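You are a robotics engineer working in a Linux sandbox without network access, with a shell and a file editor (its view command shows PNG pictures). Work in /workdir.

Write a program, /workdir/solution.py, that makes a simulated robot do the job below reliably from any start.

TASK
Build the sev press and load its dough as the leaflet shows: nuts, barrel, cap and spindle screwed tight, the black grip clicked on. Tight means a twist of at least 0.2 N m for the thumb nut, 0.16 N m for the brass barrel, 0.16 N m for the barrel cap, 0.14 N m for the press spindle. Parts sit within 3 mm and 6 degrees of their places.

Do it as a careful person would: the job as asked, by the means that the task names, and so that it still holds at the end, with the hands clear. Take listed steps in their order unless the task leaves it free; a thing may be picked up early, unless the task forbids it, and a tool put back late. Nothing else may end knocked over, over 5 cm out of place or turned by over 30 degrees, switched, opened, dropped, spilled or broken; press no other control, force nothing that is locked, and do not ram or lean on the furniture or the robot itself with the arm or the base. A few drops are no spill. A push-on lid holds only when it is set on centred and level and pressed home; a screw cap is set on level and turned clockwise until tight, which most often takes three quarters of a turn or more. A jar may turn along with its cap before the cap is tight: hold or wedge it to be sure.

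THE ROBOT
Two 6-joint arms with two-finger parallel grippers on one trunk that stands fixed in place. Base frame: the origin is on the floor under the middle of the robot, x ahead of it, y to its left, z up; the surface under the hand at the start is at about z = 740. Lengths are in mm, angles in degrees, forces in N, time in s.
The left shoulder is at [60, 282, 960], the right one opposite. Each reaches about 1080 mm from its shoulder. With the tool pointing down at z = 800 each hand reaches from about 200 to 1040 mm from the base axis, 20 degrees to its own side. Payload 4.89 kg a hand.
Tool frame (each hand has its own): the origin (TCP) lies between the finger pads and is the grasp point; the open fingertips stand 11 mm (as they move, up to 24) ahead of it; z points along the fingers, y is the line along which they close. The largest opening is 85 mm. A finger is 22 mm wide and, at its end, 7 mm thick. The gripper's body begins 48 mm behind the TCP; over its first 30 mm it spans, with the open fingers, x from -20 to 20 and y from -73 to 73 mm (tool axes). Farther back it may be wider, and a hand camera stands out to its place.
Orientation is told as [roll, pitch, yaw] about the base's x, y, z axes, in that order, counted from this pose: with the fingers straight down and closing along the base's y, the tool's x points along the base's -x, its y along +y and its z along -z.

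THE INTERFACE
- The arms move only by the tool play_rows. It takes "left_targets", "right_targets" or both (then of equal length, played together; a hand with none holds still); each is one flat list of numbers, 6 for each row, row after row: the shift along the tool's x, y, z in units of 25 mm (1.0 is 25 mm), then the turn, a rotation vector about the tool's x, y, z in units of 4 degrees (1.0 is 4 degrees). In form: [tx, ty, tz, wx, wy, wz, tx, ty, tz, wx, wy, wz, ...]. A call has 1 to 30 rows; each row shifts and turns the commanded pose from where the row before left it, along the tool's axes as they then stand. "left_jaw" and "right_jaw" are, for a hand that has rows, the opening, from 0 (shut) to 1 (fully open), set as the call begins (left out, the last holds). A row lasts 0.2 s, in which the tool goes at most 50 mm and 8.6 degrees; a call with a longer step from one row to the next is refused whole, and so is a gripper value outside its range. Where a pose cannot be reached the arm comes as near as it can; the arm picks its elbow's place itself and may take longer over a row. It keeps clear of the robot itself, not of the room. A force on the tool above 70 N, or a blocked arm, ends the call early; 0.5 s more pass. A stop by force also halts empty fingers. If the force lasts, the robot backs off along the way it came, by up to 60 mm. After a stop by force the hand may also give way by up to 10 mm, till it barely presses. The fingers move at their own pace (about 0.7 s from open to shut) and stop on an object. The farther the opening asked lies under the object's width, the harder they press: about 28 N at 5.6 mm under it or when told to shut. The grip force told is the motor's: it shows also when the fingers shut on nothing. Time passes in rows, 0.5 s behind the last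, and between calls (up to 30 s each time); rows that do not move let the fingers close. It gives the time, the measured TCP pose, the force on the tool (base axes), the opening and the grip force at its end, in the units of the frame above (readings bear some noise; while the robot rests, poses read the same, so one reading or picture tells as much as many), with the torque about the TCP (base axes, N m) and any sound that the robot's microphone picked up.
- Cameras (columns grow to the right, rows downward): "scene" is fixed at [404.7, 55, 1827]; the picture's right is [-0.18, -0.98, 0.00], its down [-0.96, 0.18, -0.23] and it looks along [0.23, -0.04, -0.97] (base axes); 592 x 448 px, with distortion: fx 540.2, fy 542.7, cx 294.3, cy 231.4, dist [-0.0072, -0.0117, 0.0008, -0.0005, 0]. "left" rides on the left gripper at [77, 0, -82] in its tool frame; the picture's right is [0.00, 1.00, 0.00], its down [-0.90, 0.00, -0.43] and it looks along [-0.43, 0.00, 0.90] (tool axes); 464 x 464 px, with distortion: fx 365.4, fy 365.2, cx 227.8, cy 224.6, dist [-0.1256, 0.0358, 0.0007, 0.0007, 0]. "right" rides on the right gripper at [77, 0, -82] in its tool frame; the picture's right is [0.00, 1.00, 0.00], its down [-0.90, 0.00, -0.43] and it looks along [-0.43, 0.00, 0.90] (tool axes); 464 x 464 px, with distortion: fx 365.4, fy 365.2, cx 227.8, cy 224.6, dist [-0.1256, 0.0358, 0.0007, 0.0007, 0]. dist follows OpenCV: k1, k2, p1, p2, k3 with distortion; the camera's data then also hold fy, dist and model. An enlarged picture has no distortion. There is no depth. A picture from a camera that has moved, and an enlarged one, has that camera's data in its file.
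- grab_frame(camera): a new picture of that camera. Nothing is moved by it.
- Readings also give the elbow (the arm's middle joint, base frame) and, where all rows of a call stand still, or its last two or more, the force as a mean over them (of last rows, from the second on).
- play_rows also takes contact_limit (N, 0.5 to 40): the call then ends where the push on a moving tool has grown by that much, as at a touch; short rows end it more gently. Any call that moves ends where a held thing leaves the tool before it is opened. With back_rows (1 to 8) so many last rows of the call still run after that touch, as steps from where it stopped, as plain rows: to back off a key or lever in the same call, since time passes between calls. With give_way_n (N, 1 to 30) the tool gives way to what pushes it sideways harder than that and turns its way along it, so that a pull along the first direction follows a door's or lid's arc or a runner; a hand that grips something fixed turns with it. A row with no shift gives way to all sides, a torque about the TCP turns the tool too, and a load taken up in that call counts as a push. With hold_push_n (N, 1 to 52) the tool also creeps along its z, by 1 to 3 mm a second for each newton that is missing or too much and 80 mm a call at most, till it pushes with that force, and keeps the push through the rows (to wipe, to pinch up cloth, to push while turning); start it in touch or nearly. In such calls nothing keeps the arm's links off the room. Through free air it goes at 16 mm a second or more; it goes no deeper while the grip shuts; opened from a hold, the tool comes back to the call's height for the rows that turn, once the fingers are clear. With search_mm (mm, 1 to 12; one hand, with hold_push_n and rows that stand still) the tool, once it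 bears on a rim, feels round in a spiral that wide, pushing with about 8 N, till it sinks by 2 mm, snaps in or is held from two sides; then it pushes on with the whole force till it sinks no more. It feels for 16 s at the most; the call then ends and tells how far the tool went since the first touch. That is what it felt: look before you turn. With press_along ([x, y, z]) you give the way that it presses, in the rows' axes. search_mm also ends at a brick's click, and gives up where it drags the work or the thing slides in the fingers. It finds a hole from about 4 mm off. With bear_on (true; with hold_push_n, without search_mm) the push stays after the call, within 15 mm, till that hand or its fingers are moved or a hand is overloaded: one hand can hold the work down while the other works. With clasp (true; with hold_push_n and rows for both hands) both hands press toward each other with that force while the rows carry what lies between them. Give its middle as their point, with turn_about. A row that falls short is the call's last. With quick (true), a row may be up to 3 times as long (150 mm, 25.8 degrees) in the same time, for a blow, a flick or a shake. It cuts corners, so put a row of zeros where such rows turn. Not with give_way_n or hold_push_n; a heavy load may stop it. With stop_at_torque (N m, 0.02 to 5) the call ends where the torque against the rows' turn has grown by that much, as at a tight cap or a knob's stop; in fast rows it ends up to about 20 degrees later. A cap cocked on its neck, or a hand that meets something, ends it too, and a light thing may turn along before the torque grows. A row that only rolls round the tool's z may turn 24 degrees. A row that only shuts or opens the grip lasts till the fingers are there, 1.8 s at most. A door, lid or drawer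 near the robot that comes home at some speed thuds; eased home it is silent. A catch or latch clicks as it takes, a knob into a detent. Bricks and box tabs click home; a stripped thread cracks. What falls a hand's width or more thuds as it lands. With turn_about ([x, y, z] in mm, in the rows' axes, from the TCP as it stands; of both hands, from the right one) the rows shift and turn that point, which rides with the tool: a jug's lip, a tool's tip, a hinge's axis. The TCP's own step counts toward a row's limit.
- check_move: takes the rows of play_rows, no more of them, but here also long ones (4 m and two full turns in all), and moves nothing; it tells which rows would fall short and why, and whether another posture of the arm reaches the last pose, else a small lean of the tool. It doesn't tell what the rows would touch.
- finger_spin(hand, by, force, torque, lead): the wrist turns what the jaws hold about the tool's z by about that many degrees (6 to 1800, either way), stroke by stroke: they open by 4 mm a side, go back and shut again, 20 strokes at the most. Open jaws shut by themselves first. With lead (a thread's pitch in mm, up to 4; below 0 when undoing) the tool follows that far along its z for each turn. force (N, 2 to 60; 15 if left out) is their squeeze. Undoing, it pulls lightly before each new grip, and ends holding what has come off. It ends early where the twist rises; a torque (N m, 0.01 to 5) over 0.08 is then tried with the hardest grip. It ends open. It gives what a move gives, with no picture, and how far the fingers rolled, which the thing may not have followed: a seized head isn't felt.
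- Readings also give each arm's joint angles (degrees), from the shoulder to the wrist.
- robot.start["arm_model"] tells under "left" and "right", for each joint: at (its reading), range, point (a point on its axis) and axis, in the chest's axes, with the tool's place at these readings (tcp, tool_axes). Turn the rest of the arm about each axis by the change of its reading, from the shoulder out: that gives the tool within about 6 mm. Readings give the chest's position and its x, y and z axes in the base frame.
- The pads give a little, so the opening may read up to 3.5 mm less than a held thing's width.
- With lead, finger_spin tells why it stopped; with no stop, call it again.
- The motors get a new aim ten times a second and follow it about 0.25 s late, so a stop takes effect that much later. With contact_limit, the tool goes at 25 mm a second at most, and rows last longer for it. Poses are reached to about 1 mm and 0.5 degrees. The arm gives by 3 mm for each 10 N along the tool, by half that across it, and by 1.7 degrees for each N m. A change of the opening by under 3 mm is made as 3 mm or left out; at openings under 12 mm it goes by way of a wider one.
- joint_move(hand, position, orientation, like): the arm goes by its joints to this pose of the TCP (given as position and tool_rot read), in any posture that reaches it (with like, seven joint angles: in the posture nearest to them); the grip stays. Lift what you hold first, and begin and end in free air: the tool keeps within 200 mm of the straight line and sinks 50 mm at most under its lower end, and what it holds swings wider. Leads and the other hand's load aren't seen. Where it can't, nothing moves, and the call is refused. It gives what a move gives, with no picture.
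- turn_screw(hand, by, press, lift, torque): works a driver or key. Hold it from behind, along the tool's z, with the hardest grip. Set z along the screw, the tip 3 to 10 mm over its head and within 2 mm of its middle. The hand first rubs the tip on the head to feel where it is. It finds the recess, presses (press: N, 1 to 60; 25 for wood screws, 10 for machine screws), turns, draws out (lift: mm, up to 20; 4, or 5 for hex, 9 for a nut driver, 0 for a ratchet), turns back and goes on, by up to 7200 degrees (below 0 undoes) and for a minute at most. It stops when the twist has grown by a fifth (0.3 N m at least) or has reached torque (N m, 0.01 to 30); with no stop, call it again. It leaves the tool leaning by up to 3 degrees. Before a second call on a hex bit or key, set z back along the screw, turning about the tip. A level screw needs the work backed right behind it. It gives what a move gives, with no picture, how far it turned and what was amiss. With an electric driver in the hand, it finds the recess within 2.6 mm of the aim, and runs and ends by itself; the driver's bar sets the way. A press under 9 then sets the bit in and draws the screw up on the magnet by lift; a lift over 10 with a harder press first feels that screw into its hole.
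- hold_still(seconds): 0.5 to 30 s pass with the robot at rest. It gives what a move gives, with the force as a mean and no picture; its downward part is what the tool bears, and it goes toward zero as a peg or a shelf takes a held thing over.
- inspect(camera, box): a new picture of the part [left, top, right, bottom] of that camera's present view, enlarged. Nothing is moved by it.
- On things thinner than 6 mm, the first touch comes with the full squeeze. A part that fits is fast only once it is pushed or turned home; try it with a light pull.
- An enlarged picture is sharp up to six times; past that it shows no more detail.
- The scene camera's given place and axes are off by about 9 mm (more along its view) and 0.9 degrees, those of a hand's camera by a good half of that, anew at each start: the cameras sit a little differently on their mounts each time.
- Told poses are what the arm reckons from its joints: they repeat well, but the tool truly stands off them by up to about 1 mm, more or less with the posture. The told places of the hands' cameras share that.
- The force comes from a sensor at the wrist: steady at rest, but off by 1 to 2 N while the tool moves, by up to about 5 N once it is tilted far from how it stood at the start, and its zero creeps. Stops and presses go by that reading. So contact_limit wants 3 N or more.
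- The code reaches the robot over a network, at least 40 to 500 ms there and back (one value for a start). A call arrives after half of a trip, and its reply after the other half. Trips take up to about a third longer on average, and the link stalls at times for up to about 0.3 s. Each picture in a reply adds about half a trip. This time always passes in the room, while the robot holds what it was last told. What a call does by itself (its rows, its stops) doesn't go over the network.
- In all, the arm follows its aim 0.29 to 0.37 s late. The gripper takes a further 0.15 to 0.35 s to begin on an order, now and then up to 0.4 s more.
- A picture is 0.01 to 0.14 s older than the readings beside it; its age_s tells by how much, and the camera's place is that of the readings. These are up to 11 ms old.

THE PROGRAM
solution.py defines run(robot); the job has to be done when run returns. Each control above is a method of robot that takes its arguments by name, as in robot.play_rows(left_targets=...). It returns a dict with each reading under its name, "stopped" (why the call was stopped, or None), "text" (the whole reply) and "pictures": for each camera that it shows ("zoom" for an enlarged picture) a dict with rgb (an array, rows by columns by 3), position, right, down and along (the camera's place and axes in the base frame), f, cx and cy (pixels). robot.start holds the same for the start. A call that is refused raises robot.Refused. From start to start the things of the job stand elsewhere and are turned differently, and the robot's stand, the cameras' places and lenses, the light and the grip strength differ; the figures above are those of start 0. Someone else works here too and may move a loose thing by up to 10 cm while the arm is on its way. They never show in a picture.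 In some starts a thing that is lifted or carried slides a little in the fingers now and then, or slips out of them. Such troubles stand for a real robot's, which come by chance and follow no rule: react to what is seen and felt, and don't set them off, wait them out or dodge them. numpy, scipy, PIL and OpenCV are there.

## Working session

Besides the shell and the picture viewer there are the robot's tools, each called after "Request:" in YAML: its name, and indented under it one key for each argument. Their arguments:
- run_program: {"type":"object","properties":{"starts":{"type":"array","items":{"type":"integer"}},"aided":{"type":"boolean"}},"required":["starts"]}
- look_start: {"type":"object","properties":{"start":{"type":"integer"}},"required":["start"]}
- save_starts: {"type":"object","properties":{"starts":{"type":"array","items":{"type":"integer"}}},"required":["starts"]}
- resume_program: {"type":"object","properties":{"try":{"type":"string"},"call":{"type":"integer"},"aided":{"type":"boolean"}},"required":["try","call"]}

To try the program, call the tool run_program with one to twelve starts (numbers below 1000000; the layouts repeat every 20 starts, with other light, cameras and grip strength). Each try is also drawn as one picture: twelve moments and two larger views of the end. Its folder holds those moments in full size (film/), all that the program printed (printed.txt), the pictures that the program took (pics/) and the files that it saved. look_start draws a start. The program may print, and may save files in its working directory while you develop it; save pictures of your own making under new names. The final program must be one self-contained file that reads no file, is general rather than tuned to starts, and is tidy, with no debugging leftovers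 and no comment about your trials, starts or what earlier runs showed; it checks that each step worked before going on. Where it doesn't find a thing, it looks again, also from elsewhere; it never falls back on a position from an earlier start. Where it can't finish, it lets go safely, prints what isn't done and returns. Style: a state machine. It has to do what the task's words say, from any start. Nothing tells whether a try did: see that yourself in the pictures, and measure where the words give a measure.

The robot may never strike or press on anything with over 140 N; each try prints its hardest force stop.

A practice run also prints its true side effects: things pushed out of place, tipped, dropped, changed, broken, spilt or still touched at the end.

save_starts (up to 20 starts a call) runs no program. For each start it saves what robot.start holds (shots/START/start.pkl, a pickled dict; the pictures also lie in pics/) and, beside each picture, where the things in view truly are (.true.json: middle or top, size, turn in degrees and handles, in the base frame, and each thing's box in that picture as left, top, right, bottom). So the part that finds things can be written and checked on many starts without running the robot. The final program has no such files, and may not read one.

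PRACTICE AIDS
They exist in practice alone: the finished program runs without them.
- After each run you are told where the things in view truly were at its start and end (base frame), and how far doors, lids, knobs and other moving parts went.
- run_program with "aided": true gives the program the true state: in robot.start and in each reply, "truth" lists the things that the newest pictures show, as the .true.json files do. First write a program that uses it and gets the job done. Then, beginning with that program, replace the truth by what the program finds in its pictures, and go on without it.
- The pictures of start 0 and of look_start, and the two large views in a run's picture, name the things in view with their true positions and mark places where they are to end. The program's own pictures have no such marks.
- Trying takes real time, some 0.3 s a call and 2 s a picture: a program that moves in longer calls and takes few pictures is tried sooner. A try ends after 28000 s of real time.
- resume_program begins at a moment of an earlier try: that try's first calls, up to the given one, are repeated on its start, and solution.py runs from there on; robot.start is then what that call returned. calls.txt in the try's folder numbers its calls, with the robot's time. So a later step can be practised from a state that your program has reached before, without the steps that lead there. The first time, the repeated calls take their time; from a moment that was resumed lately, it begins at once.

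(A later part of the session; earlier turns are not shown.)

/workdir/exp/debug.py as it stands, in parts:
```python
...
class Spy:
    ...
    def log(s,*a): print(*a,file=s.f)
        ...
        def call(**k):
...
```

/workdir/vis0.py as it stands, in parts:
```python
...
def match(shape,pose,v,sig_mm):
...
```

Request:
run_program:
  starts: [0,2,6,15]
  aided: true

```text
start 0: the program ran to its end; ended at 1537 s after 729 calls; force stops 0; side effects: none; picture: runs/014_start0/film.png
truly, at the start (base frame, mm): press base middle [744.0, 36.0, 774.0], turned -112.0 degrees; catch dish middle [752.0, 244.0, 761.0], turned 102.0 degrees; leg sleeve middle [673.0, 207.0, 770.0], turned -170.0 degrees; leg sleeve middle [630.0, 314.0, 770.0], turned 122.0 degrees; leg sleeve middle [666.0, 318.0, 770.0], turned 6.0 degrees; three-armed cradle middle [806.0, 393.0, 763.0], turned -150.0 degrees; steel die middle [635.0, -145.0, 755.0], turned -90.0 degrees; dough roll middle [721.0, -237.0, 768.0], turned 71.0 degrees; white piston middle [725.0, -145.0, 760.0], turned -90.0 degrees; thumb nut middle [625.0, 190.0, 756.0], turned -90.0 degrees; thumb nut middle [625.0, 250.0, 756.0], turned -90.0 degrees; thumb nut middle [581.0, 402.0, 752.0], turned 87.0 degrees; brass barrel middle [818.0, -330.0, 782.0], turned -13.0 degrees; barrel cap middle [640.0, -215.0, 759.0], turned -172.0 degrees; press spindle middle [842.0, -136.0, 760.0], turned -86.0 degrees; black hand grip middle [628.0, -291.0, 762.0], turned 83.0 degrees
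truly, at the end (base frame, mm): press base middle [743.0, 36.0, 774.0], turned -112.0 degrees; catch dish middle [744.0, 37.0, 764.0], turned 90.0 degrees; leg sleeve middle [798.0, 13.0, 773.0], turned 144.0 degrees; leg sleeve middle [736.0, 96.0, 773.0], turned 146.0 degrees; leg sleeve middle [696.0, 0.0, 773.0], turned -44.0 degrees; three-armed cradle middle [731.0, 27.0, 801.0], turned 127.0 degrees; thumb nut middle [736.0, 96.0, 809.0], turned -99.0 degrees; thumb nut middle [696.0, 0.0, 809.0], turned -114.0 degrees; thumb nut middle [799.0, 14.0, 809.0], turned -59.0 degrees; brass barrel middle [743.0, 36.0, 835.0], turned 20.0 degrees; barrel cap middle [743.0, 36.0, 871.0], turned -164.0 degrees; black hand grip middle [743.0, 36.0, 937.0], turned 113.0 degrees; yellow t-shirt middle [683.0, -591.0, 772.0], its own corners (two of the hem, then the upper outer ends) [[604.0, -595.0, 741.0], [676.0, -587.0, 741.0], [732.0, -689.0, 741.0], [628.0, -514.0, 741.0]], the middle of its top edge [767.0, -614.0, 745.0], 21% lying open; blue napkin middle [692.0, 618.0, 765.0], its own corners [[650.0, 626.0, 741.0], [688.0, 728.0, 741.0], [642.0, 637.0, 789.0], [757.0, 494.0, 743.0]], 21% lying open
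cradle: a move was stopped (stopped in row 6 (left hand): the held thing left the tool; the commanded pose is now the measured one)
cradle: there is no way to set it down
steel die: it is not where it was seen
dough roll: the fingers did not close on it
black hand grip: a move was stopped (stopped in row 6 (right hand): the held thing left the tool; the commanded pose is now the measured one)
The press is built and loaded.
time 1536.6 calls 729

start 2: the program ran to its end; ended at 942 s after 558 calls; force stops 0; side effects: none; picture: runs/014_start2/film.png
truly, at the start (base frame, mm): press base middle [638.0, 153.0, 774.0], turned -87.0 degrees; catch dish middle [692.0, 313.0, 761.0], turned 34.0 degrees; leg sleeve middle [587.0, 284.0, 770.0], turned -89.0 degrees; leg sleeve middle [558.0, 456.0, 770.0], turned 138.0 degrees; leg sleeve middle [614.0, 436.0, 770.0], turned 21.0 degrees; three-armed cradle middle [722.0, 470.0, 760.0], turned -114.0 degrees; steel die middle [490.0, -24.0, 753.0], turned -50.0 degrees; dough roll middle [609.0, -247.0, 768.0], turned 87.0 degrees; white piston middle [606.0, -44.0, 760.0], turned 139.0 degrees; thumb nut middle [527.0, 282.0, 756.0], turned -89.0 degrees; thumb nut middle [526.0, 342.0, 756.0], turned -89.0 degrees; thumb nut middle [514.0, 434.0, 756.0], turned -53.0 degrees; brass barrel middle [685.0, -227.0, 782.0], turned -153.0 degrees; barrel cap middle [540.0, -135.0, 759.0], turned -90.0 degrees; press spindle middle [720.0, -45.0, 783.0], turned -90.0 degrees; black hand grip middle [380.0, -166.0, 753.0], turned 109.0 degrees
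truly, at the end (base frame, mm): press base middle [638.0, 152.0, 774.0], turned -87.0 degrees; catch dish middle [638.0, 152.0, 764.0], turned 40.0 degrees; leg sleeve middle [611.0, 99.0, 773.0], turned -110.0 degrees; leg sleeve middle [605.0, 202.0, 773.0], turned 159.0 degrees; leg sleeve middle [697.0, 155.0, 773.0], turned -24.0 degrees; three-armed cradle middle [652.0, 153.0, 801.0], turned -87.0 degrees; thumb nut middle [698.0, 155.0, 809.0], turned -104.0 degrees; thumb nut middle [610.0, 99.0, 809.0], turned -118.0 degrees; thumb nut middle [605.0, 203.0, 809.0], turned -92.0 degrees; brass barrel middle [637.0, 152.0, 835.0], turned -54.0 degrees; barrel cap middle [637.0, 152.0, 871.0], turned -76.0 degrees; black hand grip middle [637.0, 152.0, 937.0], turned 122.0 degrees; yellow t-shirt middle [583.0, -491.0, 772.0], its own corners (two of the hem, then the upper outer ends) [[504.0, -495.0, 741.0], [576.0, -487.0, 741.0], [632.0, -589.0, 741.0], [528.0, -414.0, 741.0]], the middle of its top edge [667.0, -514.0, 745.0], 21% lying open; leg board middle [630.0, 390.0, 748.0], turned -89.0 degrees; blue napkin middle [592.0, 718.0, 765.0], its own corners [[550.0, 726.0, 741.0], [588.0, 828.0, 741.0], [542.0, 737.0, 789.0], [657.0, 594.0, 743.0]], 21% lying open
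brass barrel: it is not where it was seen
The press is built and loaded.
time 941.6 calls 558

start 6: the program ran to its end; ended at 956 s after 574 calls; force stops 0; side effects: none; picture: runs/014_start6/film.png
truly, at the start (base frame, mm): press base middle [739.0, 143.0, 774.0], turned -18.0 degrees; catch dish middle [815.0, 310.0, 761.0], turned -90.0 degrees; leg sleeve middle [748.0, 562.0, 748.0], turned 1.0 degrees; leg sleeve middle [711.0, 390.0, 770.0], turned -10.0 degrees; leg sleeve middle [702.0, 513.0, 770.0], turned -75.0 degrees; three-armed cradle middle [795.0, 445.0, 764.0], turned -90.0 degrees; steel die middle [635.0, -45.0, 755.0], turned -90.0 degrees; dough roll middle [775.0, -256.0, 768.0], turned 59.0 degrees; white piston middle [725.0, -45.0, 760.0], turned -90.0 degrees; thumb nut middle [625.0, 290.0, 756.0], turned -90.0 degrees; thumb nut middle [625.0, 350.0, 756.0], turned -90.0 degrees; thumb nut middle [627.0, 476.0, 756.0], turned 118.0 degrees; brass barrel middle [809.0, -137.0, 782.0], turned -84.0 degrees; barrel cap middle [640.0, -135.0, 759.0], turned -90.0 degrees; press spindle middle [827.0, 60.0, 751.0], turned -61.0 degrees; black hand grip middle [547.0, -140.0, 753.0], turned -28.0 degrees
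truly, at the end (base frame, mm): press base middle [739.0, 142.0, 774.0], turned -18.0 degrees; catch dish middle [740.0, 143.0, 764.0], turned -82.0 degrees; leg sleeve middle [758.0, 200.0, 773.0], turned 109.0 degrees; leg sleeve middle [780.0, 98.0, 773.0], turned -33.0 degrees; leg sleeve middle [681.0, 129.0, 773.0], turned -112.0 degrees; three-armed cradle middle [749.0, 131.0, 801.0], turned -138.0 degrees; white piston middle [739.0, 141.0, 854.0], turned -77.0 degrees; thumb nut middle [780.0, 98.0, 809.0], turned -110.0 degrees; thumb nut middle [758.0, 199.0, 809.0], turned -113.0 degrees; thumb nut middle [681.0, 130.0, 809.0], turned 73.0 degrees; brass barrel middle [739.0, 142.0, 835.0], turned -60.0 degrees; barrel cap middle [739.0, 142.0, 871.0], turned -78.0 degrees; press spindle middle [739.0, 142.0, 900.0], turned 51.0 degrees; black hand grip middle [739.0, 142.0, 937.0], turned -2.0 degrees; yellow t-shirt middle [683.0, -491.0, 772.0], its own corners (two of the hem, then the upper outer ends) [[604.0, -495.0, 741.0], [676.0, -487.0, 741.0], [732.0, -589.0, 741.0], [628.0, -414.0, 741.0]], the middle of its top edge [767.0, -514.0, 745.0], 21% lying open; leg board middle [730.0, 395.0, 748.0], turned -90.0 degrees
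The press is built and loaded.
time 956.4 calls 574

start 15: the program ran to its end; ended at 1387 s after 695 calls; force stops 0; side effects: none; picture: runs/014_start15/film.png
truly, at the start (base frame, mm): press base middle [708.0, 114.0, 774.0], turned -91.0 degrees; catch dish middle [765.0, 260.0, 761.0], turned -90.0 degrees; leg sleeve middle [652.0, 245.0, 770.0], turned -168.0 degrees; leg sleeve middle [614.0, 439.0, 770.0], turned -152.0 degrees; leg sleeve middle [589.0, 394.0, 770.0], turned -176.0 degrees; three-armed cradle middle [794.0, 415.0, 759.0], turned 18.0 degrees; steel die middle [548.0, -88.0, 755.0], turned -1.0 degrees; dough roll middle [752.0, -204.0, 768.0], turned -110.0 degrees; white piston middle [675.0, -95.0, 760.0], turned -90.0 degrees; thumb nut middle [586.0, 222.0, 756.0], turned 44.0 degrees; thumb nut middle [575.0, 300.0, 756.0], turned -90.0 degrees; thumb nut middle [517.0, 379.0, 747.0], turned 64.0 degrees; brass barrel middle [772.0, -299.0, 782.0], turned 179.0 degrees; barrel cap middle [565.0, -190.0, 759.0], turned 169.0 degrees; press spindle middle [610.0, -56.0, 757.0], turned 76.0 degrees; black hand grip middle [450.0, -230.0, 753.0], turned 11.0 degrees
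truly, at the end (base frame, mm): press base middle [707.0, 115.0, 774.0], turned -92.0 degrees; catch dish middle [708.0, 115.0, 764.0], turned -89.0 degrees; leg sleeve middle [679.0, 168.0, 773.0], turned -132.0 degrees; leg sleeve middle [768.0, 113.0, 773.0], turned 166.0 degrees; leg sleeve middle [675.0, 64.0, 773.0], turned 135.0 degrees; three-armed cradle middle [701.0, 128.0, 801.0], turned 28.0 degrees; thumb nut middle [676.0, 64.0, 809.0], turned 18.0 degrees; thumb nut middle [767.0, 113.0, 809.0], turned -109.0 degrees; thumb nut middle [679.0, 168.0, 809.0], turned 8.0 degrees; brass barrel middle [708.0, 115.0, 835.0], turned -144.0 degrees; barrel cap middle [708.0, 115.0, 871.0], turned -176.0 degrees; black hand grip middle [708.0, 115.0, 937.0], turned 28.0 degrees; yellow t-shirt middle [633.0, -540.0, 772.0], its own corners (two of the hem, then the upper outer ends) [[554.0, -545.0, 741.0], [626.0, -537.0, 741.0], [682.0, -639.0, 741.0], [578.0, -463.0, 741.0]], the middle of its top edge [717.0, -563.0, 745.0], 21% lying open; blue napkin middle [641.0, 668.0, 765.0], its own corners [[600.0, 676.0, 741.0], [638.0, 778.0, 741.0], [592.0, 687.0, 789.0], [707.0, 544.0, 743.0]], 21% lying open; leg board middle [680.0, 345.0, 748.0], turned -90.0 degrees
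dough roll: the fingers did not close on it
press spindle: it is not where it was seen
The press is built and loaded.
time 1387.0 calls 695
```

View /workdir/runs/014_start0/film.png

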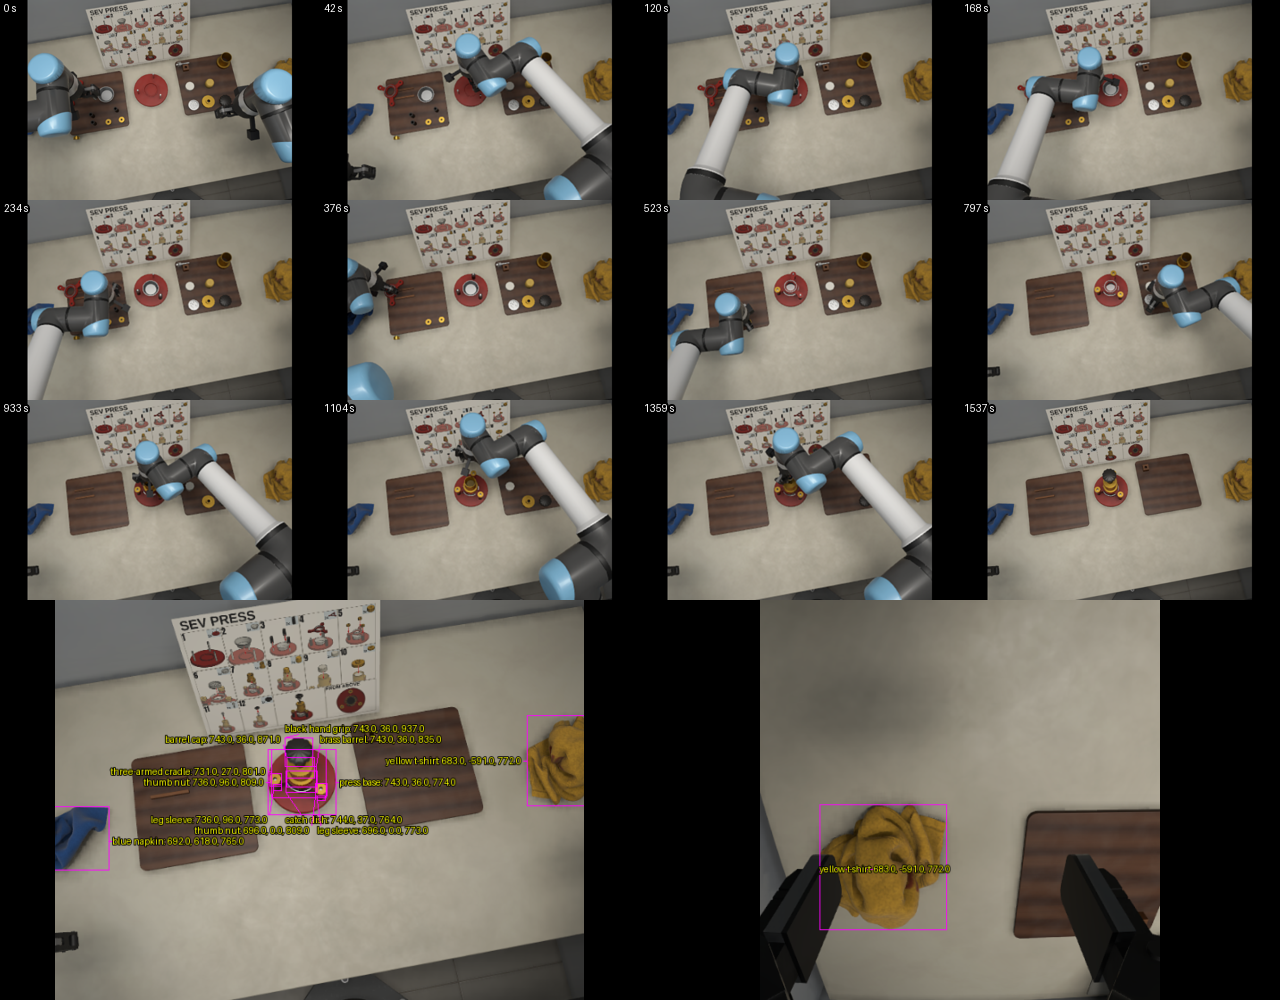

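```bash
cd /workdir && grep -v '^   [0-9]' runs/014_start0/log.txt | cut -c1-200 | head -150
```

```text
# survey catch dish call0 t0
  > calibrate_cameras.calibrate v[26, 28, 30, 32, 34] press base sc0.85 su797 p[744.0, 37.8, 741.8] tilt0.1 yaw8.2 TRUE [744.0, 36.0, 774.0] tilt0 z[740.0, 808.0]
  > calibrate_cameras.calibrate v[37, 39, 41, 43, 45] press base sc0.83 su747 p[743.6, 38.0, 739.3] tilt0.1 yaw8.3 TRUE [744.0, 36.0, 774.0] tilt0 z[740.0, 808.0]
  found 
    cradle sc0.64 su624 p[798.0, 406.3, 752.5] tilt10.7 yaw90.3 
    brass barrel sc0.77 su422 p[817.8, -329.1, 751.0] tilt0.2 yaw-0.0 
    barrel cap sc0.76 su335 p[639.9, -214.0, 750.7] tilt0.7 yaw-0.0 
    black hand grip sc0.72 su315 p[628.3, -289.8, 750.6] tilt1.4 yaw-6.1 
    dough roll sc0.69 su129 p[720.5, -235.8, 790.4] tilt179.6 yaw-180.0 
    thumb nut sc0.72 su212 p[623.5, 191.0, 749.1] tilt3.1 yaw-0.0 
    thumb nut sc0.73 su211 p[623.6, 252.5, 749.3] tilt5.2 yaw-0.2 
    thumb nut sc0.42 su71 p[580.8, 402.5, 739.7] tilt0.7 yaw0.0 
    leg sleeve sc0.55 su149 p[665.0, 319.7, 748.9] tilt0.5 yaw0.0 
    leg sleeve sc0.53 su129 p[672.0, 208.3, 748.9] tilt0.4 yaw0.0 
    leg sleeve sc0.56 su145 p[628.8, 315.5, 749.2] tilt0.7 yaw0.0 
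    catch dish sc0.66 su268 p[751.1, 245.4, 749.5] tilt2.0 yaw0.0 
    steel die sc0.73 su366 p[634.7, -144.0, 750.1] tilt1.1 yaw0.0 
    white piston sc0.73 su207 p[724.9, -143.9, 772.0] tilt178.5 yaw-180.0 
    press spindle sc0.61 su195 p[842.6, -168.5, 756.4] tilt82.7 yaw90.6 
    board sc0.79 su416 p[728.9, 296.7, 739.7] tilt0.0 yaw0.2 
    board sc0.84 su409 p[729.4, -234.0, 740.2] tilt0.0 yaw-0.1 
    cradle rails sc1.00 su0 p[728.9, 296.7, 739.7] tilt0.0 yaw0.2 
    spindle holder sc1.00 su0 p[729.4, -234.0, 740.2] tilt0.0 yaw-0.1 
    leaflet sc1.00 su0 p[887.2, 23.4, 739.9] tilt30.0 yaw0.0 
    wall sc1.00 su0 p[1072.2, 31.4, 739.9] tilt0.0 yaw0.0
# locate catch dish call45 t71.5
  > locate.recognise v[47, 49] catch dish sc0.86 su228 p[751.4, 245.7, 748.7] tilt0.1 yaw-0.0 TRUE [752.0, 244.0, 761.0] tilt0 z[749.0, 773.0]
# pick catch dish call49 t103.6
  > grasp tool0 lean0 Band(width=74, height=18, depth=6) pad[0.  0.  8.7] open85
  > pick.fit v[47, 49, 51] catch dish sc0.85 su329 p[751.5, 245.6, 748.7] tilt0.1 yaw79.7 TRUE [752.0, 244.0, 761.0] tilt0 z[749.0, 773.0]
  > pick.fit v[51] catch dish sc0.76 su102 p[751.7, 245.5, 748.7] tilt0.2 yaw79.7 TRUE [752.0, 244.0, 761.0] tilt0 z[749.0, 773.0]
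# fit_part catch dish call54 t115.2
  > see_load.fit v[56] catch dish sc0.64 su81 p[742.8, 37.4, 828.8] tilt0.6 yaw68.1 TRUE [743.0, 36.0, 841.0] tilt1 z[829.0, 853.0]
  > see_load.best_fit v[56] catch dish sc0.64 su80 p[742.8, 37.3, 828.7] tilt0.7 yaw68.1 TRUE [743.0, 36.0, 841.0] tilt1 z[829.0, 853.0]
  > see_press.best_fit v[57, 56] press base sc0.79 su161 p[743.6, 38.0, 739.7] tilt0.3 yaw8.3 TRUE [744.0, 36.0, 774.0] tilt0 z[740.0, 808.0]
# check catch dish call64 t133.1
  > see_press.best_fit v[67] press base sc0.73 su111 p[743.8, 38.3, 739.3] tilt0.0 yaw8.3 TRUE [744.0, 36.0, 774.0] tilt0 z[740.0, 808.0]
  > check.best_fit v[66] catch dish sc0.78 su107 p[744.2, 38.5, 751.7] tilt0.3 yaw8.3 TRUE [744.0, 37.0, 764.0] tilt0 z[752.0, 776.0]
# next_step catch dish call67 t135.2
# locate leg sleeve call67 t135.2
  > locate.recognise v[69, 71] leg sleeve sc0.81 su145 p[629.4, 315.4, 790.3] tilt179.9 yaw-180.0 TRUE [630.0, 314.0, 770.0] tilt0 z[749.0, 791.0] TRUE [666.0, 318.0, 770.0] tilt0 z[749.0, 791.0]
# pick leg sleeve call71 t143.0
  > grasp tool0 lean0 Band(width=18, height=33, depth=9) pad[ 0.   0.  15.3] open32
  > pick.fit v[69, 71, 73] leg sleeve sc0.80 su205 p[629.3, 315.4, 748.3] tilt0.1 yaw-33.1 TRUE [630.0, 314.0, 770.0] tilt0 z[749.0, 791.0] TRUE [666.0, 318.0, 770.0] tilt0 z[749.0, 791.0]
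  > pick.fit v[73] leg sleeve sc0.66 su63 p[629.2, 315.3, 748.4] tilt0.1 yaw-33.1 TRUE [630.0, 314.0, 770.0] tilt0 z[749.0, 791.0] TRUE [666.0, 318.0, 770.0] tilt0 z[749.0, 791.0]
# fit_part leg sleeve call79 t159.3
  > see_load.fit v[81] leg sleeve sc0.57 su42 p[735.3, 98.0, 829.2] tilt0.7 yaw-6.7 TRUE [735.0, 97.0, 851.0] tilt0 z[830.0, 872.0]
  > see_load.best_fit v[81] leg sleeve sc0.68 su54 p[735.3, 99.0, 828.5] tilt0.3 yaw-6.7 TRUE [735.0, 97.0, 851.0] tilt0 z[830.0, 872.0]
  > see_press.best_fit v[82, 81] press sc0.72 su243 p[743.7, 38.2, 739.4] tilt0.1 yaw8.3 TRUE [744.0, 36.0, 774.0] tilt0 z[740.0, 808.0]
# check leg sleeve call88 t178.3
  > see_press.best_fit v[91] press sc0.70 su159 p[743.8, 38.1, 739.4] tilt0.1 yaw8.2 TRUE [744.0, 36.0, 774.0] tilt0 z[740.0, 808.0]
  > check.best_fit v[90] leg sleeve sc0.62 su51 p[735.5, 97.5, 750.6] tilt0.3 yaw8.2 TRUE [736.0, 95.0, 773.0] tilt0 z[752.0, 794.0]
# next_step leg sleeve call91 t180.7
# locate leg sleeve call91 t180.7
  > locate.recognise v[93, 95] leg sleeve sc0.83 su155 p[665.5, 319.5, 790.2] tilt179.9 yaw180.0 TRUE [666.0, 318.0, 770.0] tilt0 z[749.0, 791.0]
# pick leg sleeve call95 t187.9
  > grasp tool0 lean0 Band(width=18, height=33, depth=9) pad[ 0.   0.  15.3] open32
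  > pick.fit v[93, 95, 97] leg sleeve sc0.85 su232 p[665.4, 319.4, 748.3] tilt0.1 yaw-18.3 TRUE [666.0, 318.0, 770.0] tilt0 z[749.0, 791.0]
  > pick.fit v[97] leg sleeve sc0.76 su81 p[665.3, 319.3, 748.3] tilt0.2 yaw-18.3 TRUE [666.0, 318.0, 770.0] tilt0 z[749.0, 791.0]
# fit_part leg sleeve call103 t204.2
  > see_load.fit v[105] leg sleeve sc0.63 su49 p[695.2, 1.3, 830.7] tilt0.2 yaw-66.9 TRUE [695.0, 0.0, 852.0] tilt0 z[831.0, 873.0]
  > see_load.best_fit v[105] leg sleeve sc0.65 su52 p[694.9, 1.0, 830.4] tilt0.4 yaw-66.9 TRUE [695.0, 0.0, 852.0] tilt0 z[831.0, 873.0]
  > see_press.best_fit v[106, 105] press sc0.78 su281 p[743.8, 38.4, 739.7] tilt0.1 yaw8.2 TRUE [744.0, 36.0, 774.0] tilt0 z[740.0, 808.0]
# check leg sleeve call112 t224.1
  > see_press.best_fit v[115] press sc0.72 su176 p[744.1, 38.1, 739.5] tilt0.0 yaw8.2 TRUE [744.0, 36.0, 774.0] tilt0 z[740.0, 808.0]
  > check.best_fit v[114] leg sleeve sc0.61 su52 p[697.2, 0.7, 750.9] tilt0.2 yaw8.2 TRUE [697.0, -1.0, 773.0] tilt0 z[752.0, 794.0]
# next_step leg sleeve call115 t226.2
# locate leg sleeve call115 t226.2
  > locate.recognise v[117, 119] leg sleeve sc0.83 su152 p[672.7, 208.5, 790.2] tilt180.0 yaw180.0 TRUE [673.0, 207.0, 770.0] tilt0 z[749.0, 791.0]
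# pick leg sleeve call119 t233.7
  > grasp tool0 lean0 Band(width=18, height=33, depth=9) pad[ 0.   0.  15.3] open32
  > pick.fit v[117, 119, 121] leg sleeve sc0.84 su221 p[672.6, 208.5, 748.1] tilt0.1 yaw23.6 TRUE [673.0, 207.0, 770.0] tilt0 z[749.0, 791.0]
  > pick.fit v[121] leg sleeve sc0.73 su72 p[672.6, 208.6, 747.9] tilt0.1 yaw23.6 TRUE [673.0, 207.0, 770.0] tilt0 z[749.0, 791.0]
# fit_part leg sleeve call124 t245.3
  > see_load.fit v[126] leg sleeve sc0.73 su63 p[799.5, 16.3, 829.8] tilt0.4 yaw-21.7 TRUE [799.0, 15.0, 852.0] tilt0 z[831.0, 873.0]
  > see_load.best_fit v[126] leg sleeve sc0.73 su64 p[799.5, 16.4, 829.6] tilt0.5 yaw-21.7 TRUE [799.0, 15.0, 852.0] tilt0 z[831.0, 873.0]
  > see_press.best_fit v[127, 126] press sc0.74 su275 p[743.8, 38.1, 739.5] tilt0.1 yaw8.2 TRUE [744.0, 36.0, 774.0] tilt0 z[740.0, 808.0]
# check leg sleeve call132 t263.2
  > see_press.best_fit v[135] press sc0.73 su193 p[743.9, 38.4, 739.5] tilt0.0 yaw8.3 TRUE [744.0, 36.0, 774.0] tilt0 z[740.0, 808.0]
  > check.best_fit v[134] leg sleeve sc0.58 su53 p[799.7, 15.9, 750.8] tilt0.4 yaw8.3 TRUE [799.0, 14.0, 773.0] tilt0 z[752.0, 794.0]
# next_step leg sleeve call135 t265.3
# locate cradle call135 t265.3
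  > locate.recognise v[137, 139] cradle sc0.70 su381 p[798.3, 406.4, 753.3] tilt10.3 yaw90.1 TRUE [807.0, 393.0, 763.0] tilt10 z[741.0, 784.0]
# pick cradle call139 t273.3
  > grasp tool10 lean0 Band(width=68, height=5, depth=3.3) pad[ 0.   0.  13.2] open82
  > pick.fit v[137, 139, 141] cradle sc0.71 su547 p[798.2, 406.5, 753.3] tilt10.3 yaw90.1 TRUE [807.0, 393.0, 763.0] tilt10 z[741.0, 784.0]
  > pick.fit v[141] cradle sc0.67 su166 p[798.2, 406.8, 753.1] tilt10.3 yaw90.1 TRUE [807.0, 393.0, 763.0] tilt10 z[741.0, 784.0]
# fit_part cradle call149 t296.1
  SETBACK a move was stopped (stopped in row 6 (left hand): the held thing left the tool; the commanded pose is now the measured one)
# recover cradle call150 t298.6
# set_down cradle call151 t301.2
  SETBACK there is no way to set it down
# recover cradle call151 t301.2
# survey cradle call152 t303.2
  found 
    cradle sc0.64 su620 p[800.0, 404.6, 752.7] tilt10.4 yaw91.0 
    brass barrel sc0.78 su429 p[817.9, -329.1, 750.8] tilt0.2 yaw-0.0 
    barrel cap sc0.77 su336 p[640.0, -213.9, 750.8] tilt0.8 yaw0.0 
    black hand grip sc0.70 su306 p[628.2, -289.9, 750.3] tilt0.4 yaw23.0 
    dough roll sc0.63 su111 p[720.6, -235.7, 790.3] tilt179.2 yaw180.0 
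    thumb nut sc0.72 su204 p[624.5, 252.5, 749.2] tilt5.0 yaw-0.1 
    thumb nut sc0.71 su207 p[624.2, 190.9, 749.1] tilt1.8 yaw-0.0 
    thumb nut sc0.43 su78 p[580.9, 402.4, 739.9] tilt1.6 yaw0.0 
    steel die sc0.72 su362 p[634.7, -143.9, 750.0] tilt1.3 yaw0.0 
    white piston sc0.74 su210 p[725.0, -143.8, 772.1] tilt178.5 yaw-180.0 
    press spindle sc0.60 su188 p[842.8, -167.6, 754.7] tilt79.8 yaw89.7 
    board sc0.79 su416 p[729.1, 296.6, 739.7] tilt0.1 yaw0.1 
    board sc0.85 su409 p[729.6, -233.8, 740.2] tilt0.0 yaw-0.1 
    cradle rails sc1.00 su0 p[729.1, 296.6, 739.7] tilt0.1 yaw0.1 
    spindle holder sc1.00 su0 p[730.6, -233.8, 740.2] tilt0.0 yaw-0.1 
    leaflet sc1.00 su0 p[887.4, 23.4, 739.9] tilt30.0 yaw0.0 
    wall sc1.00 su0 p[1072.4, 31.4, 739.9] tilt0.0 yaw0.0
# locate cradle call177 t333.3
  > locate.recognise v[180, 182] cradle sc0.70 su375 p[800.2, 404.6, 753.5] tilt10.0 yaw90.8 TRUE [809.0, 392.0, 763.0] tilt10 z[742.0, 784.0]
# pick cradle call182 t363.0
  > grasp tool10 lean0 Band(width=56, height=11.6, depth=2.4) pad[ 0.   0.  17.2] open70
  > pick.fit v[180, 182, 184] cradle sc0.70 su548 p[800.3, 404.6, 753.5] tilt10.0 yaw90.8 TRUE [809.0, 392.0, 763.0] tilt10 z[742.0, 784.0]
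  > pick.fit v[184] cradle sc0.66 su174 p[800.4, 404.6, 753.5] tilt9.9 yaw90.8 TRUE [809.0, 392.0, 763.0] tilt10 z[742.0, 784.0]
# fit_part cradle call190 t381.0
  > see_load.fit v[192] cradle sc0.71 su182 p[743.8, 37.8, 850.3] tilt0.4 yaw8.2 TRUE [732.0, 27.0, 858.0] tilt0 z[850.0, 865.0]
  > see_load.best_fit v[192] cradle sc0.71 su184 p[743.8, 37.8, 850.3] tilt0.4 yaw8.2 TRUE [732.0, 27.0, 858.0] tilt0 z[850.0, 865.0]
  > see_press.best_fit v[193, 192] press sc0.70 su322 p[743.7, 38.5, 739.6] tilt0.3 yaw8.4 TRUE [744.0, 36.0, 774.0] tilt0 z[740.0, 808.0]
# check cradle call200 t401.8
  > see_press.best_fit v[203] press sc0.58 su118 p[743.7, 38.0, 739.5] tilt0.0 yaw8.2 TRUE [744.0, 36.0, 774.0] tilt0 z[740.0, 808.0]
  > check.best_fit v[202] cradle sc0.65 su165 p[743.6, 37.9, 793.8] tilt0.5 yaw8.1 TRUE [732.0, 27.0, 801.0] tilt0 z[794.0, 808.0]
# next_step cradle call203 t403.9
# locate thumb nut call203 t403.9
  > locate.recognise v[205, 207] thumb nut sc0.82 su134 p[624.3, 191.6, 748.3] tilt0.8 yaw-0.0 TRUE [625.0, 190.0, 756.0] tilt0 z[749.0, 764.0]
# pick thumb nut call207 t411.6
  > grasp tool1 lean0 Band(width=25.8, height=9.5, depth=5) pad[ 0.   0.  18.9] open40
  > pick.fit v[205, 207, 209] thumb nut sc0.84 su198 p[624.4, 191.5, 748.3] tilt0.8 yaw-17.4 TRUE [625.0, 190.0, 756.0] tilt0 z[749.0, 764.0]
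  > pick.fit v[209] thumb nut sc0.72 su64 p[624.6, 191.4, 748.4] tilt0.7 yaw-17.4 TRUE [625.0, 190.0, 756.0] tilt0 z[749.0, 764.0]
# fit_part thumb nut call214 t425.5
  > see_load.fit v[216] thumb nut sc0.62 su42 p[735.5, 98.3, 835.5] tilt0.3 yaw-21.5 TRUE [735.0, 97.0, 844.0] tilt1 z[836.0, 852.0]
  > see_load.best_fit v[216] thumb nut sc0.63 su43 p[735.4, 98.5, 835.8] tilt0.5 yaw-21.5 TRUE [735.0, 97.0, 844.0] tilt1 z[836.0, 852.0]
  > see_press.best_fit v[217, 216] press sc0.69 su309 p[743.9, 37.9, 739.4] tilt0.0 yaw8.2 TRUE [744.0, 36.0, 774.0] tilt0 z[740.0, 808.0]
# start_thread thumb nut call220 t435.9
# screw thumb nut call223 t444.2
# check thumb nut call247 t510.4
  > see_press.best_fit v[250] press sc0.62 su219 p[743.6, 38.2, 739.4] tilt0.0 yaw8.1 TRUE [744.0, 37.0, 774.0] tilt0 z[740.0, 808.0]
  > check.best_fit v[249] thumb nut sc0.74 su63 p[735.1, 97.8, 801.0] tilt0.5 yaw8.1 TRUE [735.0, 96.0, 809.0] tilt0 z[802.0, 817.0]
# next_step thumb nut call250 t512.6
# locate thumb nut call250 t512.6
  > locate.recognise v[252, 254] thumb nut sc0.82 su134 p[624.5, 251.4, 748.3] tilt0.5 yaw0.0 TRUE [625.0, 250.0, 756.0] tilt0 z[749.0, 764.0]
# pick thumb nut call254 t519.8
  > grasp tool0 lean0 Band(width=25.8, height=9.5, depth=5) pad[ 0.   0.  18.9] open40
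  > pick.fit v[252, 254, 256] thumb nut sc0.85 su201 p[624.5, 251.4, 748.3] tilt0.5 yaw-3.5 TRUE [625.0, 250.0, 756.0] tilt0 z[749.0, 764.0]
  > pick.fit v[256] thumb nut sc0.76 su68 p[624.4, 251.3, 748.2] tilt0.6 yaw-3.5 TRUE [625.0, 250.0, 756.0] tilt0 z[749.0, 764.0]
# fit_part thumb nut call262 t534.8
  > see_load.fit v[264] thumb nut sc0.60 su43 p[695.6, 0.9, 836.4] tilt0.4 yaw-21.8 TRUE [695.0, -1.0, 844.0] tilt1 z[837.0, 852.0]
```

```bash
cd /workdir && cat > lg.sh <<'EOF'
#!/bin/bash
# lg.sh DIR FROM TO : log lines between two call numbers
awk -v a=$2 -v b=$3 '/^   [0-9]+ t/{n=$1} /^#/{match($0,/call[0-9]+/);n=substr($0,RSTART+4,RLENGTH-4)} n+0>=a && n+0<=b && !/^    [a-z]/' /workdir/runs/$1/log.txt | sed 's/stopped in row//; s/; the commanded.*//; s/the force on the tool changed by as much.*/touch/; s/(right hand)//; s/(left hand)//; s/, /,/g' | cut -c1-${4:-210}
EOF
chmod +x lg.sh; ./lg.sh 014_start0 141 152; ./lg.sh 014_start0 184 250; grep -n -B1 SETBACK runs/014_*/log.txt | cut -c1-230
```

```text
   142 t282.0 l n1  p[798.6,416.7,806.8] r[-10.4,0.2,0.2] F[0.3,0.3,0.4] T[-0.03,0.05,0.0] w82.3 g0.0   
   143 t283.4 l n1  p[798.0,415.7,805.3] r[-10.4,0.4,0.2] F[0.5,0.5,0.5] T[-0.07,0.07,0.0] w82.3 g0.2   
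   144 t286.8 l n11 contact=4 p[798.9,409.9,771.0] r[-10.0,-0.2,-0.3] F[-0.3,0.3,0.2] T[-0.05,-0.04,0.02] w82.3 g0.2   
   145 t288.2 l n1  p[797.6,409.1,771.1] r[-10.4,0.4,0.2] F[0.0,-0.5,0.4] T[0.08,0.0,0.01] w82.3 g0.1   
   146 t289.6 l n1  p[797.7,410.2,771.2] r[-10.0,-0.2,0.2] F[-0.1,0.1,-0.3] T[-0.03,-0.01,0.01] w82.3 g0.1   
   147 t291.0 l n1  p[799.0,410.0,771.0] r[-10.4,0.4,0.2] F[0.1,0.0,0.1] T[-0.01,0.01,0.01] w82.3 g0.0   
   148 t294.1 l n1 jaw=0 p[798.9,410.1,771.2] r[-10.4,0.4,0.2] F[-0.1,0.3,0.3] T[-0.05,-0.02,0.01] w68.0 g27.7   
   149 t296.1 l n4  p[799.3,409.3,799.5] r[-10.4,0.4,0.2] F[-0.1,-0.4,-0.9] T[0.06,-0.01,-0.01] w68.0 g28.3   
# fit_part cradle call149 t296.1
   150 t298.6 l n19  p[793.4,372.8,874.4] r[-9.5,-0.4,-7.7] F[-0.2,0.8,0.9] T[-0.11,-0.03,0.01] w4.3 g2.0 STOP  6 : the held thing left the tool
  SETBACK a move was stopped ( 6 : the held thing left the tool
# recover cradle call150 t298.6
   151 t301.2 l n7 contact=8 p[793.2,372.7,894.2] r[-9.4,-0.4,-7.5] F[0.1,0.5,-0.2] T[-0.09,0.02,0.0] w0.0 g22.5   
# set_down cradle call151 t301.2
  SETBACK there is no way to set it down
# recover cradle call151 t301.2
   152 t303.2 l n1 jaw=12 p[793.2,372.7,894.1] r[-9.4,-0.4,-7.5] F[0.4,0.7,0.2] T[-0.11,0.06,-0.01] w12.0 g0.0   
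# survey cradle call152 t303.2
   185 t372.1 l n11 contact=4 p[799.7,410.1,782.1] r[8.8,4.8,151.1] F[0.3,0.0,1.2] T[0.02,0.05,0.01] w70.0 g0.0   
   186 t373.4 l n1  p[800.5,408.9,782.2] r[8.8,4.8,151.1] F[-0.1,0.2,0.9] T[-0.03,-0.01,0.02] w70.0 g0.1   
   187 t374.8 l n1  p[800.8,410.1,781.3] r[8.8,4.8,151.1] F[0.1,0.0,1.9] T[0.03,0.01,0.02] w70.0 g0.1   
   188 t376.2 l n1  p[799.8,409.5,781.5] r[8.9,4.4,151.1] F[0.3,0.7,1.1] T[-0.07,0.06,0.0] w70.0 g0.1   
   189 t378.9 l n1 jaw=0 p[799.6,409.3,781.8] r[8.9,4.3,151.1] F[-0.4,0.4,1.8] T[-0.12,0.01,0.01] w55.6 g27.4   
   190 t381.0 l n4  p[799.7,409.1,810.1] r[8.9,4.3,151.1] F[-0.1,0.2,-1.2] T[-0.03,-0.01,0.0] w55.6 g27.6   
# fit_part cradle call190 t381.0
   191 t386.1 l n19  p[744.8,38.5,879.4] r[0.2,-0.1,68.3] F[0.5,0.0,-1.3] T[-0.02,0.07,0.01] w55.6 g27.6   
  > see_load.fit v[192] cradle sc0.71 su182 p[743.8,37.8,850.3] tilt0.4 yaw8.2 TRUE [732.0,27.0,858.0] tilt0 z[850.0,865.0]
  > see_load.best_fit v[192] cradle sc0.71 su184 p[743.8,37.8,850.3] tilt0.4 yaw8.2 TRUE [732.0,27.0,858.0] tilt0 z[850.0,865.0]
  > see_press.best_fit v[193,192] press sc0.70 su322 p[743.7,38.5,739.6] tilt0.3 yaw8.4 TRUE [744.0,36.0,774.0] tilt0 z[740.0,808.0]
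   194 t390.5 l n3  p[744.1,38.7,842.5] r[0.2,-0.1,68.3] F[0.3,0.2,-0.7] T[-0.04,0.05,0.0] w55.6 g28.3   
   195 t391.9 l n1  p[745.0,39.6,842.3] r[0.3,-0.6,68.3] F[0.3,0.4,-1.3] T[-0.09,0.07,0.0] w55.6 g27.4   
   196 t393.3 l n1  p[744.7,38.3,843.0] r[-0.2,-0.7,68.8] F[0.9,0.4,-1.9] T[-0.08,0.14,0.0] w55.6 g27.4   
   197 t395.5 l n5 contact=4 p[744.9,38.6,833.5] r[-0.2,-0.7,68.8] F[0.5,-0.3,-0.5] T[0.02,0.07,0.0] w55.6 g27.3   
   198 t398.1 l n6 contact=4 p[744.6,38.4,822.7] r[0.3,-0.6,68.3] F[0.2,0.4,0.7] T[-0.09,0.06,0.01] w55.6 g27.2 STOP  6 : touch
   199 t400.0 l n1 jaw=64.6 p[744.6,38.4,822.7] r[0.3,-0.6,68.3] F[0.7,0.4,0.3] T[-0.08,0.1,0.01] w64.8 g0.1   
   200 t401.8 l n3  p[744.2,38.7,857.8] r[0.3,-0.6,68.3] F[0.2,0.7,-0.9] T[-0.11,0.03,-0.01] w64.8 g0.0   
# check cradle call200 t401.8
   201 t403.9 l n1 jaw=85 p[744.0,38.6,877.5] r[-0.3,0.1,68.8] F[0.6,0.2,-0.5] T[-0.06,0.09,-0.01] w84.8 g0.1   
  > see_press.best_fit v[203] press sc0.58 su118 p[743.7,38.0,739.5] tilt0.0 yaw8.2 TRUE [744.0,36.0,774.0] tilt0 z[740.0,808.0]
  > check.best_fit v[202] cradle sc0.65 su165 p[743.6,37.9,793.8] tilt0.5 yaw8.1 TRUE [732.0,27.0,801.0] tilt0 z[794.0,808.0]
# next_step cradle call203 t403.9
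# locate thumb nut call203 t403.9
   204 t408.4 l n5 jaw=85 p[624.5,191.1,862.1] r[0.0,0.4,50.3] F[1.1,0.4,0.1] T[-0.06,0.16,0.0] w84.8 g0.0   
   206 t411.6 l n6 jaw=85 p[624.7,191.5,861.6] r[0.0,0.1,-69.5] F[-0.1,0.0,0.9] T[-0.03,-0.01,0.0] w84.8 g0.0   
  > locate.recognise v[205,207] thumb nut sc0.82 su134 p[624.3,191.6,748.3] tilt0.8 yaw-0.0 TRUE [625.0,190.0,756.0] tilt0 z[749.0,764.0]
# pick thumb nut call207 t411.6
  > grasp tool1 lean0 Band(width=25.8,height=9.5,depth=5) pad[ 0.   0.  18.9] open40
   208 t414.4 l n2 jaw=39.8 p[625.1,191.5,811.6] r[-0.5,0.6,-62.5] F[0.6,0.5,0.7] T[-0.08,0.1,0.02] w40.4 g0.1   
  > pick.fit v[205,207,209] thumb nut sc0.84 su198 p[624.4,191.5,748.3] tilt0.8 yaw-17.4 TRUE [625.0,190.0,756.0] tilt0 z[749.0,764.0]
  > pick.fit v[209] thumb nut sc0.72 su64 p[624.6,191.4,748.4] tilt0.7 yaw-17.4 TRUE [625.0,190.0,756.0] tilt0 z[749.0,764.0]
   210 t418.6 l n11 contact=4 p[624.2,191.7,776.8] r[-0.5,0.5,-62.0] F[0.2,0.9,-0.3] T[-0.15,0.04,0.01] w40.4 g0.0   
   211 t420.1 l n1  p[625.5,191.4,776.8] r[-0.5,0.6,-62.5] F[0.6,0.3,-0.1] T[-0.07,0.1,0.01] w40.4 g0.0   
   212 t421.4 l n1  p[624.5,191.4,776.7] r[-0.5,0.5,-62.5] F[0.4,0.5,0.1] T[-0.1,0.07,0.02] w40.4 g0.0   
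   213 t423.4 l n1 jaw=0 p[624.5,191.4,776.7] r[-0.5,0.5,-62.5] F[0.1,0.3,-0.2] T[-0.08,0.02,0.01] w23.6 g27.8   
   214 t425.5 l n4  p[624.1,191.5,804.4] r[-0.5,0.5,-62.5] F[0.6,0.7,-1.3] T[-0.13,0.1,-0.01] w23.6 g27.1   
# fit_part thumb nut call214 t425.5
   215 t428.6 l n9  p[735.4,98.4,863.7] r[-0.1,0.0,-66.5] F[-0.1,0.4,0.0] T[-0.1,0.01,0.0] w23.6 g27.4   
  > see_load.fit v[216] thumb nut sc0.62 su42 p[735.5,98.3,835.5] tilt0.3 yaw-21.5 TRUE [735.0,97.0,844.0] tilt1 z[836.0,852.0]
  > see_load.best_fit v[216] thumb nut sc0.63 su43 p[735.4,98.5,835.8] tilt0.5 yaw-21.5 TRUE [735.0,97.0,844.0] tilt1 z[836.0,852.0]
  > see_press.best_fit v[217,216] press sc0.69 su309 p[743.9,37.9,739.4] tilt0.0 yaw8.2 TRUE [744.0,36.0,774.0] tilt0 z[740.0,808.0]
   218 t432.3 l n2  p[735.3,96.8,841.7] r[-0.1,0.0,-66.5] F[0.8,0.8,0.1] T[-0.14,0.13,0.02] w23.6 g27.7   
   219 t433.7 l n1  p[735.5,97.2,841.8] r[0.2,0.4,-66.5] F[0.4,0.4,0.1] T[-0.09,0.07,0.01] w23.6 g27.3   
   220 t435.9 l n5 contact=4 p[735.4,97.5,834.7] r[0.2,0.5,-66.5] F[1.1,0.1,0.9] T[-0.04,0.17,0.01] w23.6 g28.3 STOP  5 : touch
# start_thread thumb nut call220 t435.9
   221 t439.7 l n13 hold=3.5 p[735.9,97.3,834.3] r[0.2,0.5,-156.5] F[0.5,0.0,3.9] T[-0.1,0.18,0.03] w23.6 g27.6   
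   222 t442.5 l n7 contact=5 p[735.9,97.3,834.3] r[0.1,0.5,-156.5] F[0.6,0.0,0.4] T[-0.08,0.2,-0.01] w23.6 g27.7 STOP  7 : touch
   223 t444.2 l n1 jaw=33.6 p[735.9,97.3,834.3] r[0.1,0.5,-156.5] F[1.1,0.4,1.4] T[-0.07,0.18,0.0] w34.0 g0.0   
# screw thumb nut call223 t444.2
   224 t448.3 l n14  p[734.6,97.7,834.4] r[0.1,0.1,147.6] F[0.4,-0.5,0.3] T[0.05,0.08,0.0] w34.0 g0.1   
   225 t449.7 l n1  p[735.7,97.6,834.3] r[0.1,0.1,147.5] F[1.0,0.2,0.0] T[-0.05,0.15,0.01] w34.0 g0.2   
   226 t451.6 l n1 jaw=0 p[735.4,97.1,834.3] r[0.2,0.1,147.9] F[-0.5,-1.9,0.1] T[-0.12,0.14,-0.02] w25.2 g28.2   
   227 t456.2 l n14 hold=3 stop=0.18 p[735.4,97.0,833.1] r[-0.1,0.0,-178.4] F[0.2,-3.1,2.4] T[0.0,0.14,0.03] w25.2 g27.5   
   228 t458.0 l n1 jaw=35.8 p[735.2,97.5,832.2] r[-0.2,-0.1,-178.3] F[-0.1,0.4,-0.1] T[-0.08,-0.02,0.01] w36.0 g0.2   
   229 t462.2 l n15  p[736.2,97.2,833.0] r[0.1,-0.2,147.8] F[0.4,0.6,-0.6] T[-0.12,0.07,-0.01] w36.0 g0.0   
   230 t463.7 l n1  p[735.3,97.4,832.9] r[-0.1,0.3,147.7] F[0.1,0.5,0.1] T[-0.11,0.03,0.0] w36.0 g0.1   
   231 t465.6 l n1 jaw=0 p[735.1,97.3,833.0] r[-0.1,0.3,147.7] F[0.0,0.0,0.1] T[-0.1,0.03,0.01] w23.6 g27.5   
   232 t470.2 l n14 hold=3 stop=0.18 p[735.2,97.0,832.1] r[0.1,-0.1,-178.6] F[0.2,0.2,2.7] T[-0.1,0.05,0.03] w23.6 g28.2   
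   233 t472.0 l n1 jaw=35.8 p[735.2,97.0,832.0] r[0.1,-0.1,-178.2] F[0.2,0.2,0.3] T[-0.06,0.04,0.0] w36.0 g0.0   
   234 t476.2 l n15  p[735.5,97.8,832.0] r[0.0,0.3,147.5] F[-0.1,0.8,0.0] T[-0.15,0.0,0.01] w36.0 g0.0   
   235 t478.1 l n1 jaw=0 p[735.1,97.2,832.0] r[0.1,0.3,147.4] F[-0.4,-1.9,0.5] T[-0.13,0.14,-0.01] w24.8 g28.1   
   236 t482.6 l n14 hold=3 stop=0.18 p[735.2,97.3,830.5] r[0.2,0.0,-178.4] F[0.8,-2.0,3.3] T[-0.16,0.17,0.03] w23.6 g27.7   
   237 t484.5 l n1 jaw=35.8 p[735.4,98.0,829.6] r[0.2,0.0,-178.6] F[0.3,0.5,0.8] T[-0.1,0.05,0.01] w36.0 g0.0   
   238 t488.8 l n15  p[735.4,97.3,830.9] r[-0.3,0.0,147.8] F[1.2,-0.4,-0.6] T[0.02,0.18,0.0] w36.0 g0.1   
   239 t490.7 l n1 jaw=0 p[735.3,97.0,831.0] r[-0.3,0.0,147.8] F[-0.6,-1.4,-0.7] T[-0.06,0.03,-0.01] w24.8 g27.5   
   240 t495.3 l n14 hold=3 stop=0.18 p[735.3,97.0,829.6] r[0.1,0.4,-178.5] F[0.4,0.4,3.3] T[-0.04,0.04,0.02] w23.6 g27.7   
   241 t497.1 l n1 jaw=35.8 p[735.4,97.2,828.5] r[0.1,0.4,-178.1] F[0.7,-0.2,0.8] T[0.0,0.12,0.01] w36.0 g0.0   
   242 t501.4 l n15  p[735.3,97.1,830.1] r[-0.2,0.0,147.6] F[0.8,0.5,0.4] T[-0.11,0.13,0.01] w36.0 g0.0   
   243 t503.2 l n1 jaw=0 p[735.2,96.9,830.3] r[-0.2,0.0,147.6] F[0.9,0.3,0.4] T[-0.17,0.18,0.0] w24.8 g28.3   
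   244 t505.4 l n14 hold=3 stop=0.18 p[735.5,97.0,829.6] r[0.1,-0.3,60.1] F[1.0,0.1,0.7] T[-0.04,0.09,-0.34] w24.0 g28.1 STOP  6 : the torque grew by the amount asked
   245 t506.8 l n1  p[735.5,97.1,829.6] r[0.1,-0.4,57.2] F[0.6,1.0,0.4] T[-0.14,0.08,0.45] w24.0 g27.3   
   246 t508.6 l n1 jaw=35.8 p[735.5,97.1,829.6] r[0.0,-0.4,56.2] F[0.3,0.9,0.3] T[-0.15,0.05,0.01] w36.0 g0.0   
   247 t510.4 l n3  p[735.6,97.5,864.7] r[0.1,-0.4,56.2] F[0.1,0.7,0.1] T[-0.13,0.03,-0.02] w36.0 g0.0   
# check thumb nut call247 t510.4
   248 t512.6 l n1 jaw=85 p[735.4,97.0,886.6] r[-0.3,0.0,56.2] F[-0.3,0.5,-0.6] T[-0.1,-0.04,-0.01] w85.2 g0.0   
  > see_press.best_fit v[250] press sc0.62 su219 p[743.6,38.2,739.4] tilt0.0 yaw8.1 TRUE [744.0,37.0,774.0] tilt0 z[740.0,808.0]
  > check.best_fit v[249] thumb nut sc0.74 su63 p[735.1,97.8,801.0] tilt0.5 yaw8.1 TRUE [735.0,96.0,809.0] tilt0 z[802.0,817.0]
# next_step thumb nut call250 t512.6
# locate thumb nut call250 t512.6
runs/014_start0/log.txt-189-   150 t298.6 l n19  p[793.4, 372.8, 874.4] r[-9.5, -0.4, -7.7] F[-0.2, 0.8, 0.9] T[-0.11, -0.03, 0.01] w4.3 g2.0 STOP stopped in row 6 (left hand): the held thing left the tool; the commanded pose is n
runs/014_start0/log.txt:190:  SETBACK a move was stopped (stopped in row 6 (left hand): the held thing left the tool; the commanded pose is now the measured one)
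--
runs/014_start0/log.txt-193-# set_down cradle call151 t301.2
runs/014_start0/log.txt:194:  SETBACK there is no way to set it down
--
runs/014_start0/log.txt-476-  > locate.recognise v[376, 378] steel die sc0.38 su32 p[664.3, -132.6, 754.5] tilt37.4 yaw-149.6 TRUE [663.0, -133.0, 755.0] tilt0 z[749.0, 761.0]
runs/014_start0/log.txt:477:  SETBACK it is not where it was seen
--
runs/014_start0/log.txt-601-   473 t994.8 r n1 jaw=35 p[721.1, -236.0, 796.9] r[-0.1, 0.3, 68.5] F[-0.5, 0.4, 0.7] T[-0.05, -0.09, 0.02] w35.5 g0.5 STOP stopped in row 1 (right hand): the held thing left the tool; the commanded po
runs/014_start0/log.txt:602:  SETBACK the fingers did not close on it
--
runs/014_start0/log.txt-845-   665 t1411.7 r n15  p[649.3, -229.2, 890.4] r[0.1, 0.2, 58.7] F[-1.0, 0.2, 0.6] T[-0.04, -0.16, -0.01] w0.0 g0.0 STOP stopped in row 6 (right hand): the held thing left the tool; the commanded pose is
runs/014_start0/log.txt:846:  SETBACK a move was stopped (stopped in row 6 (right hand): the held thing left the tool; the commanded pose is now the measured one)
--
runs/014_start15/log.txt-525-   422 t863.7 r n1 jaw=35 p[752.3, -203.2, 794.7] r[0.0, -0.3, 68.7] F[0.5, -1.1, 0.1] T[0.13, 0.05, 0.0] w36.4 g0.1 STOP stopped in row 1 (right hand): the held thing left the tool; the commanded pose
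runs/014_start15/log.txt:526:  SETBACK the fingers did not close on it
--
runs/014_start15/log.txt-731-  > locate.recognise v[579, 581] press spindle sc0.29 su9 p[703.1, 88.3, 860.0] tilt89.3 yaw9.0
runs/014_start15/log.txt:732:  SETBACK it is not where it was seen
--
runs/014_start2/log.txt-418-  > locate.recognise v[336, 338] brass barrel sc0.24 su43 p[694.4, -271.2, 768.7] tilt93.6 yaw-163.0
runs/014_start2/log.txt:419:  SETBACK it is not where it was seen
```

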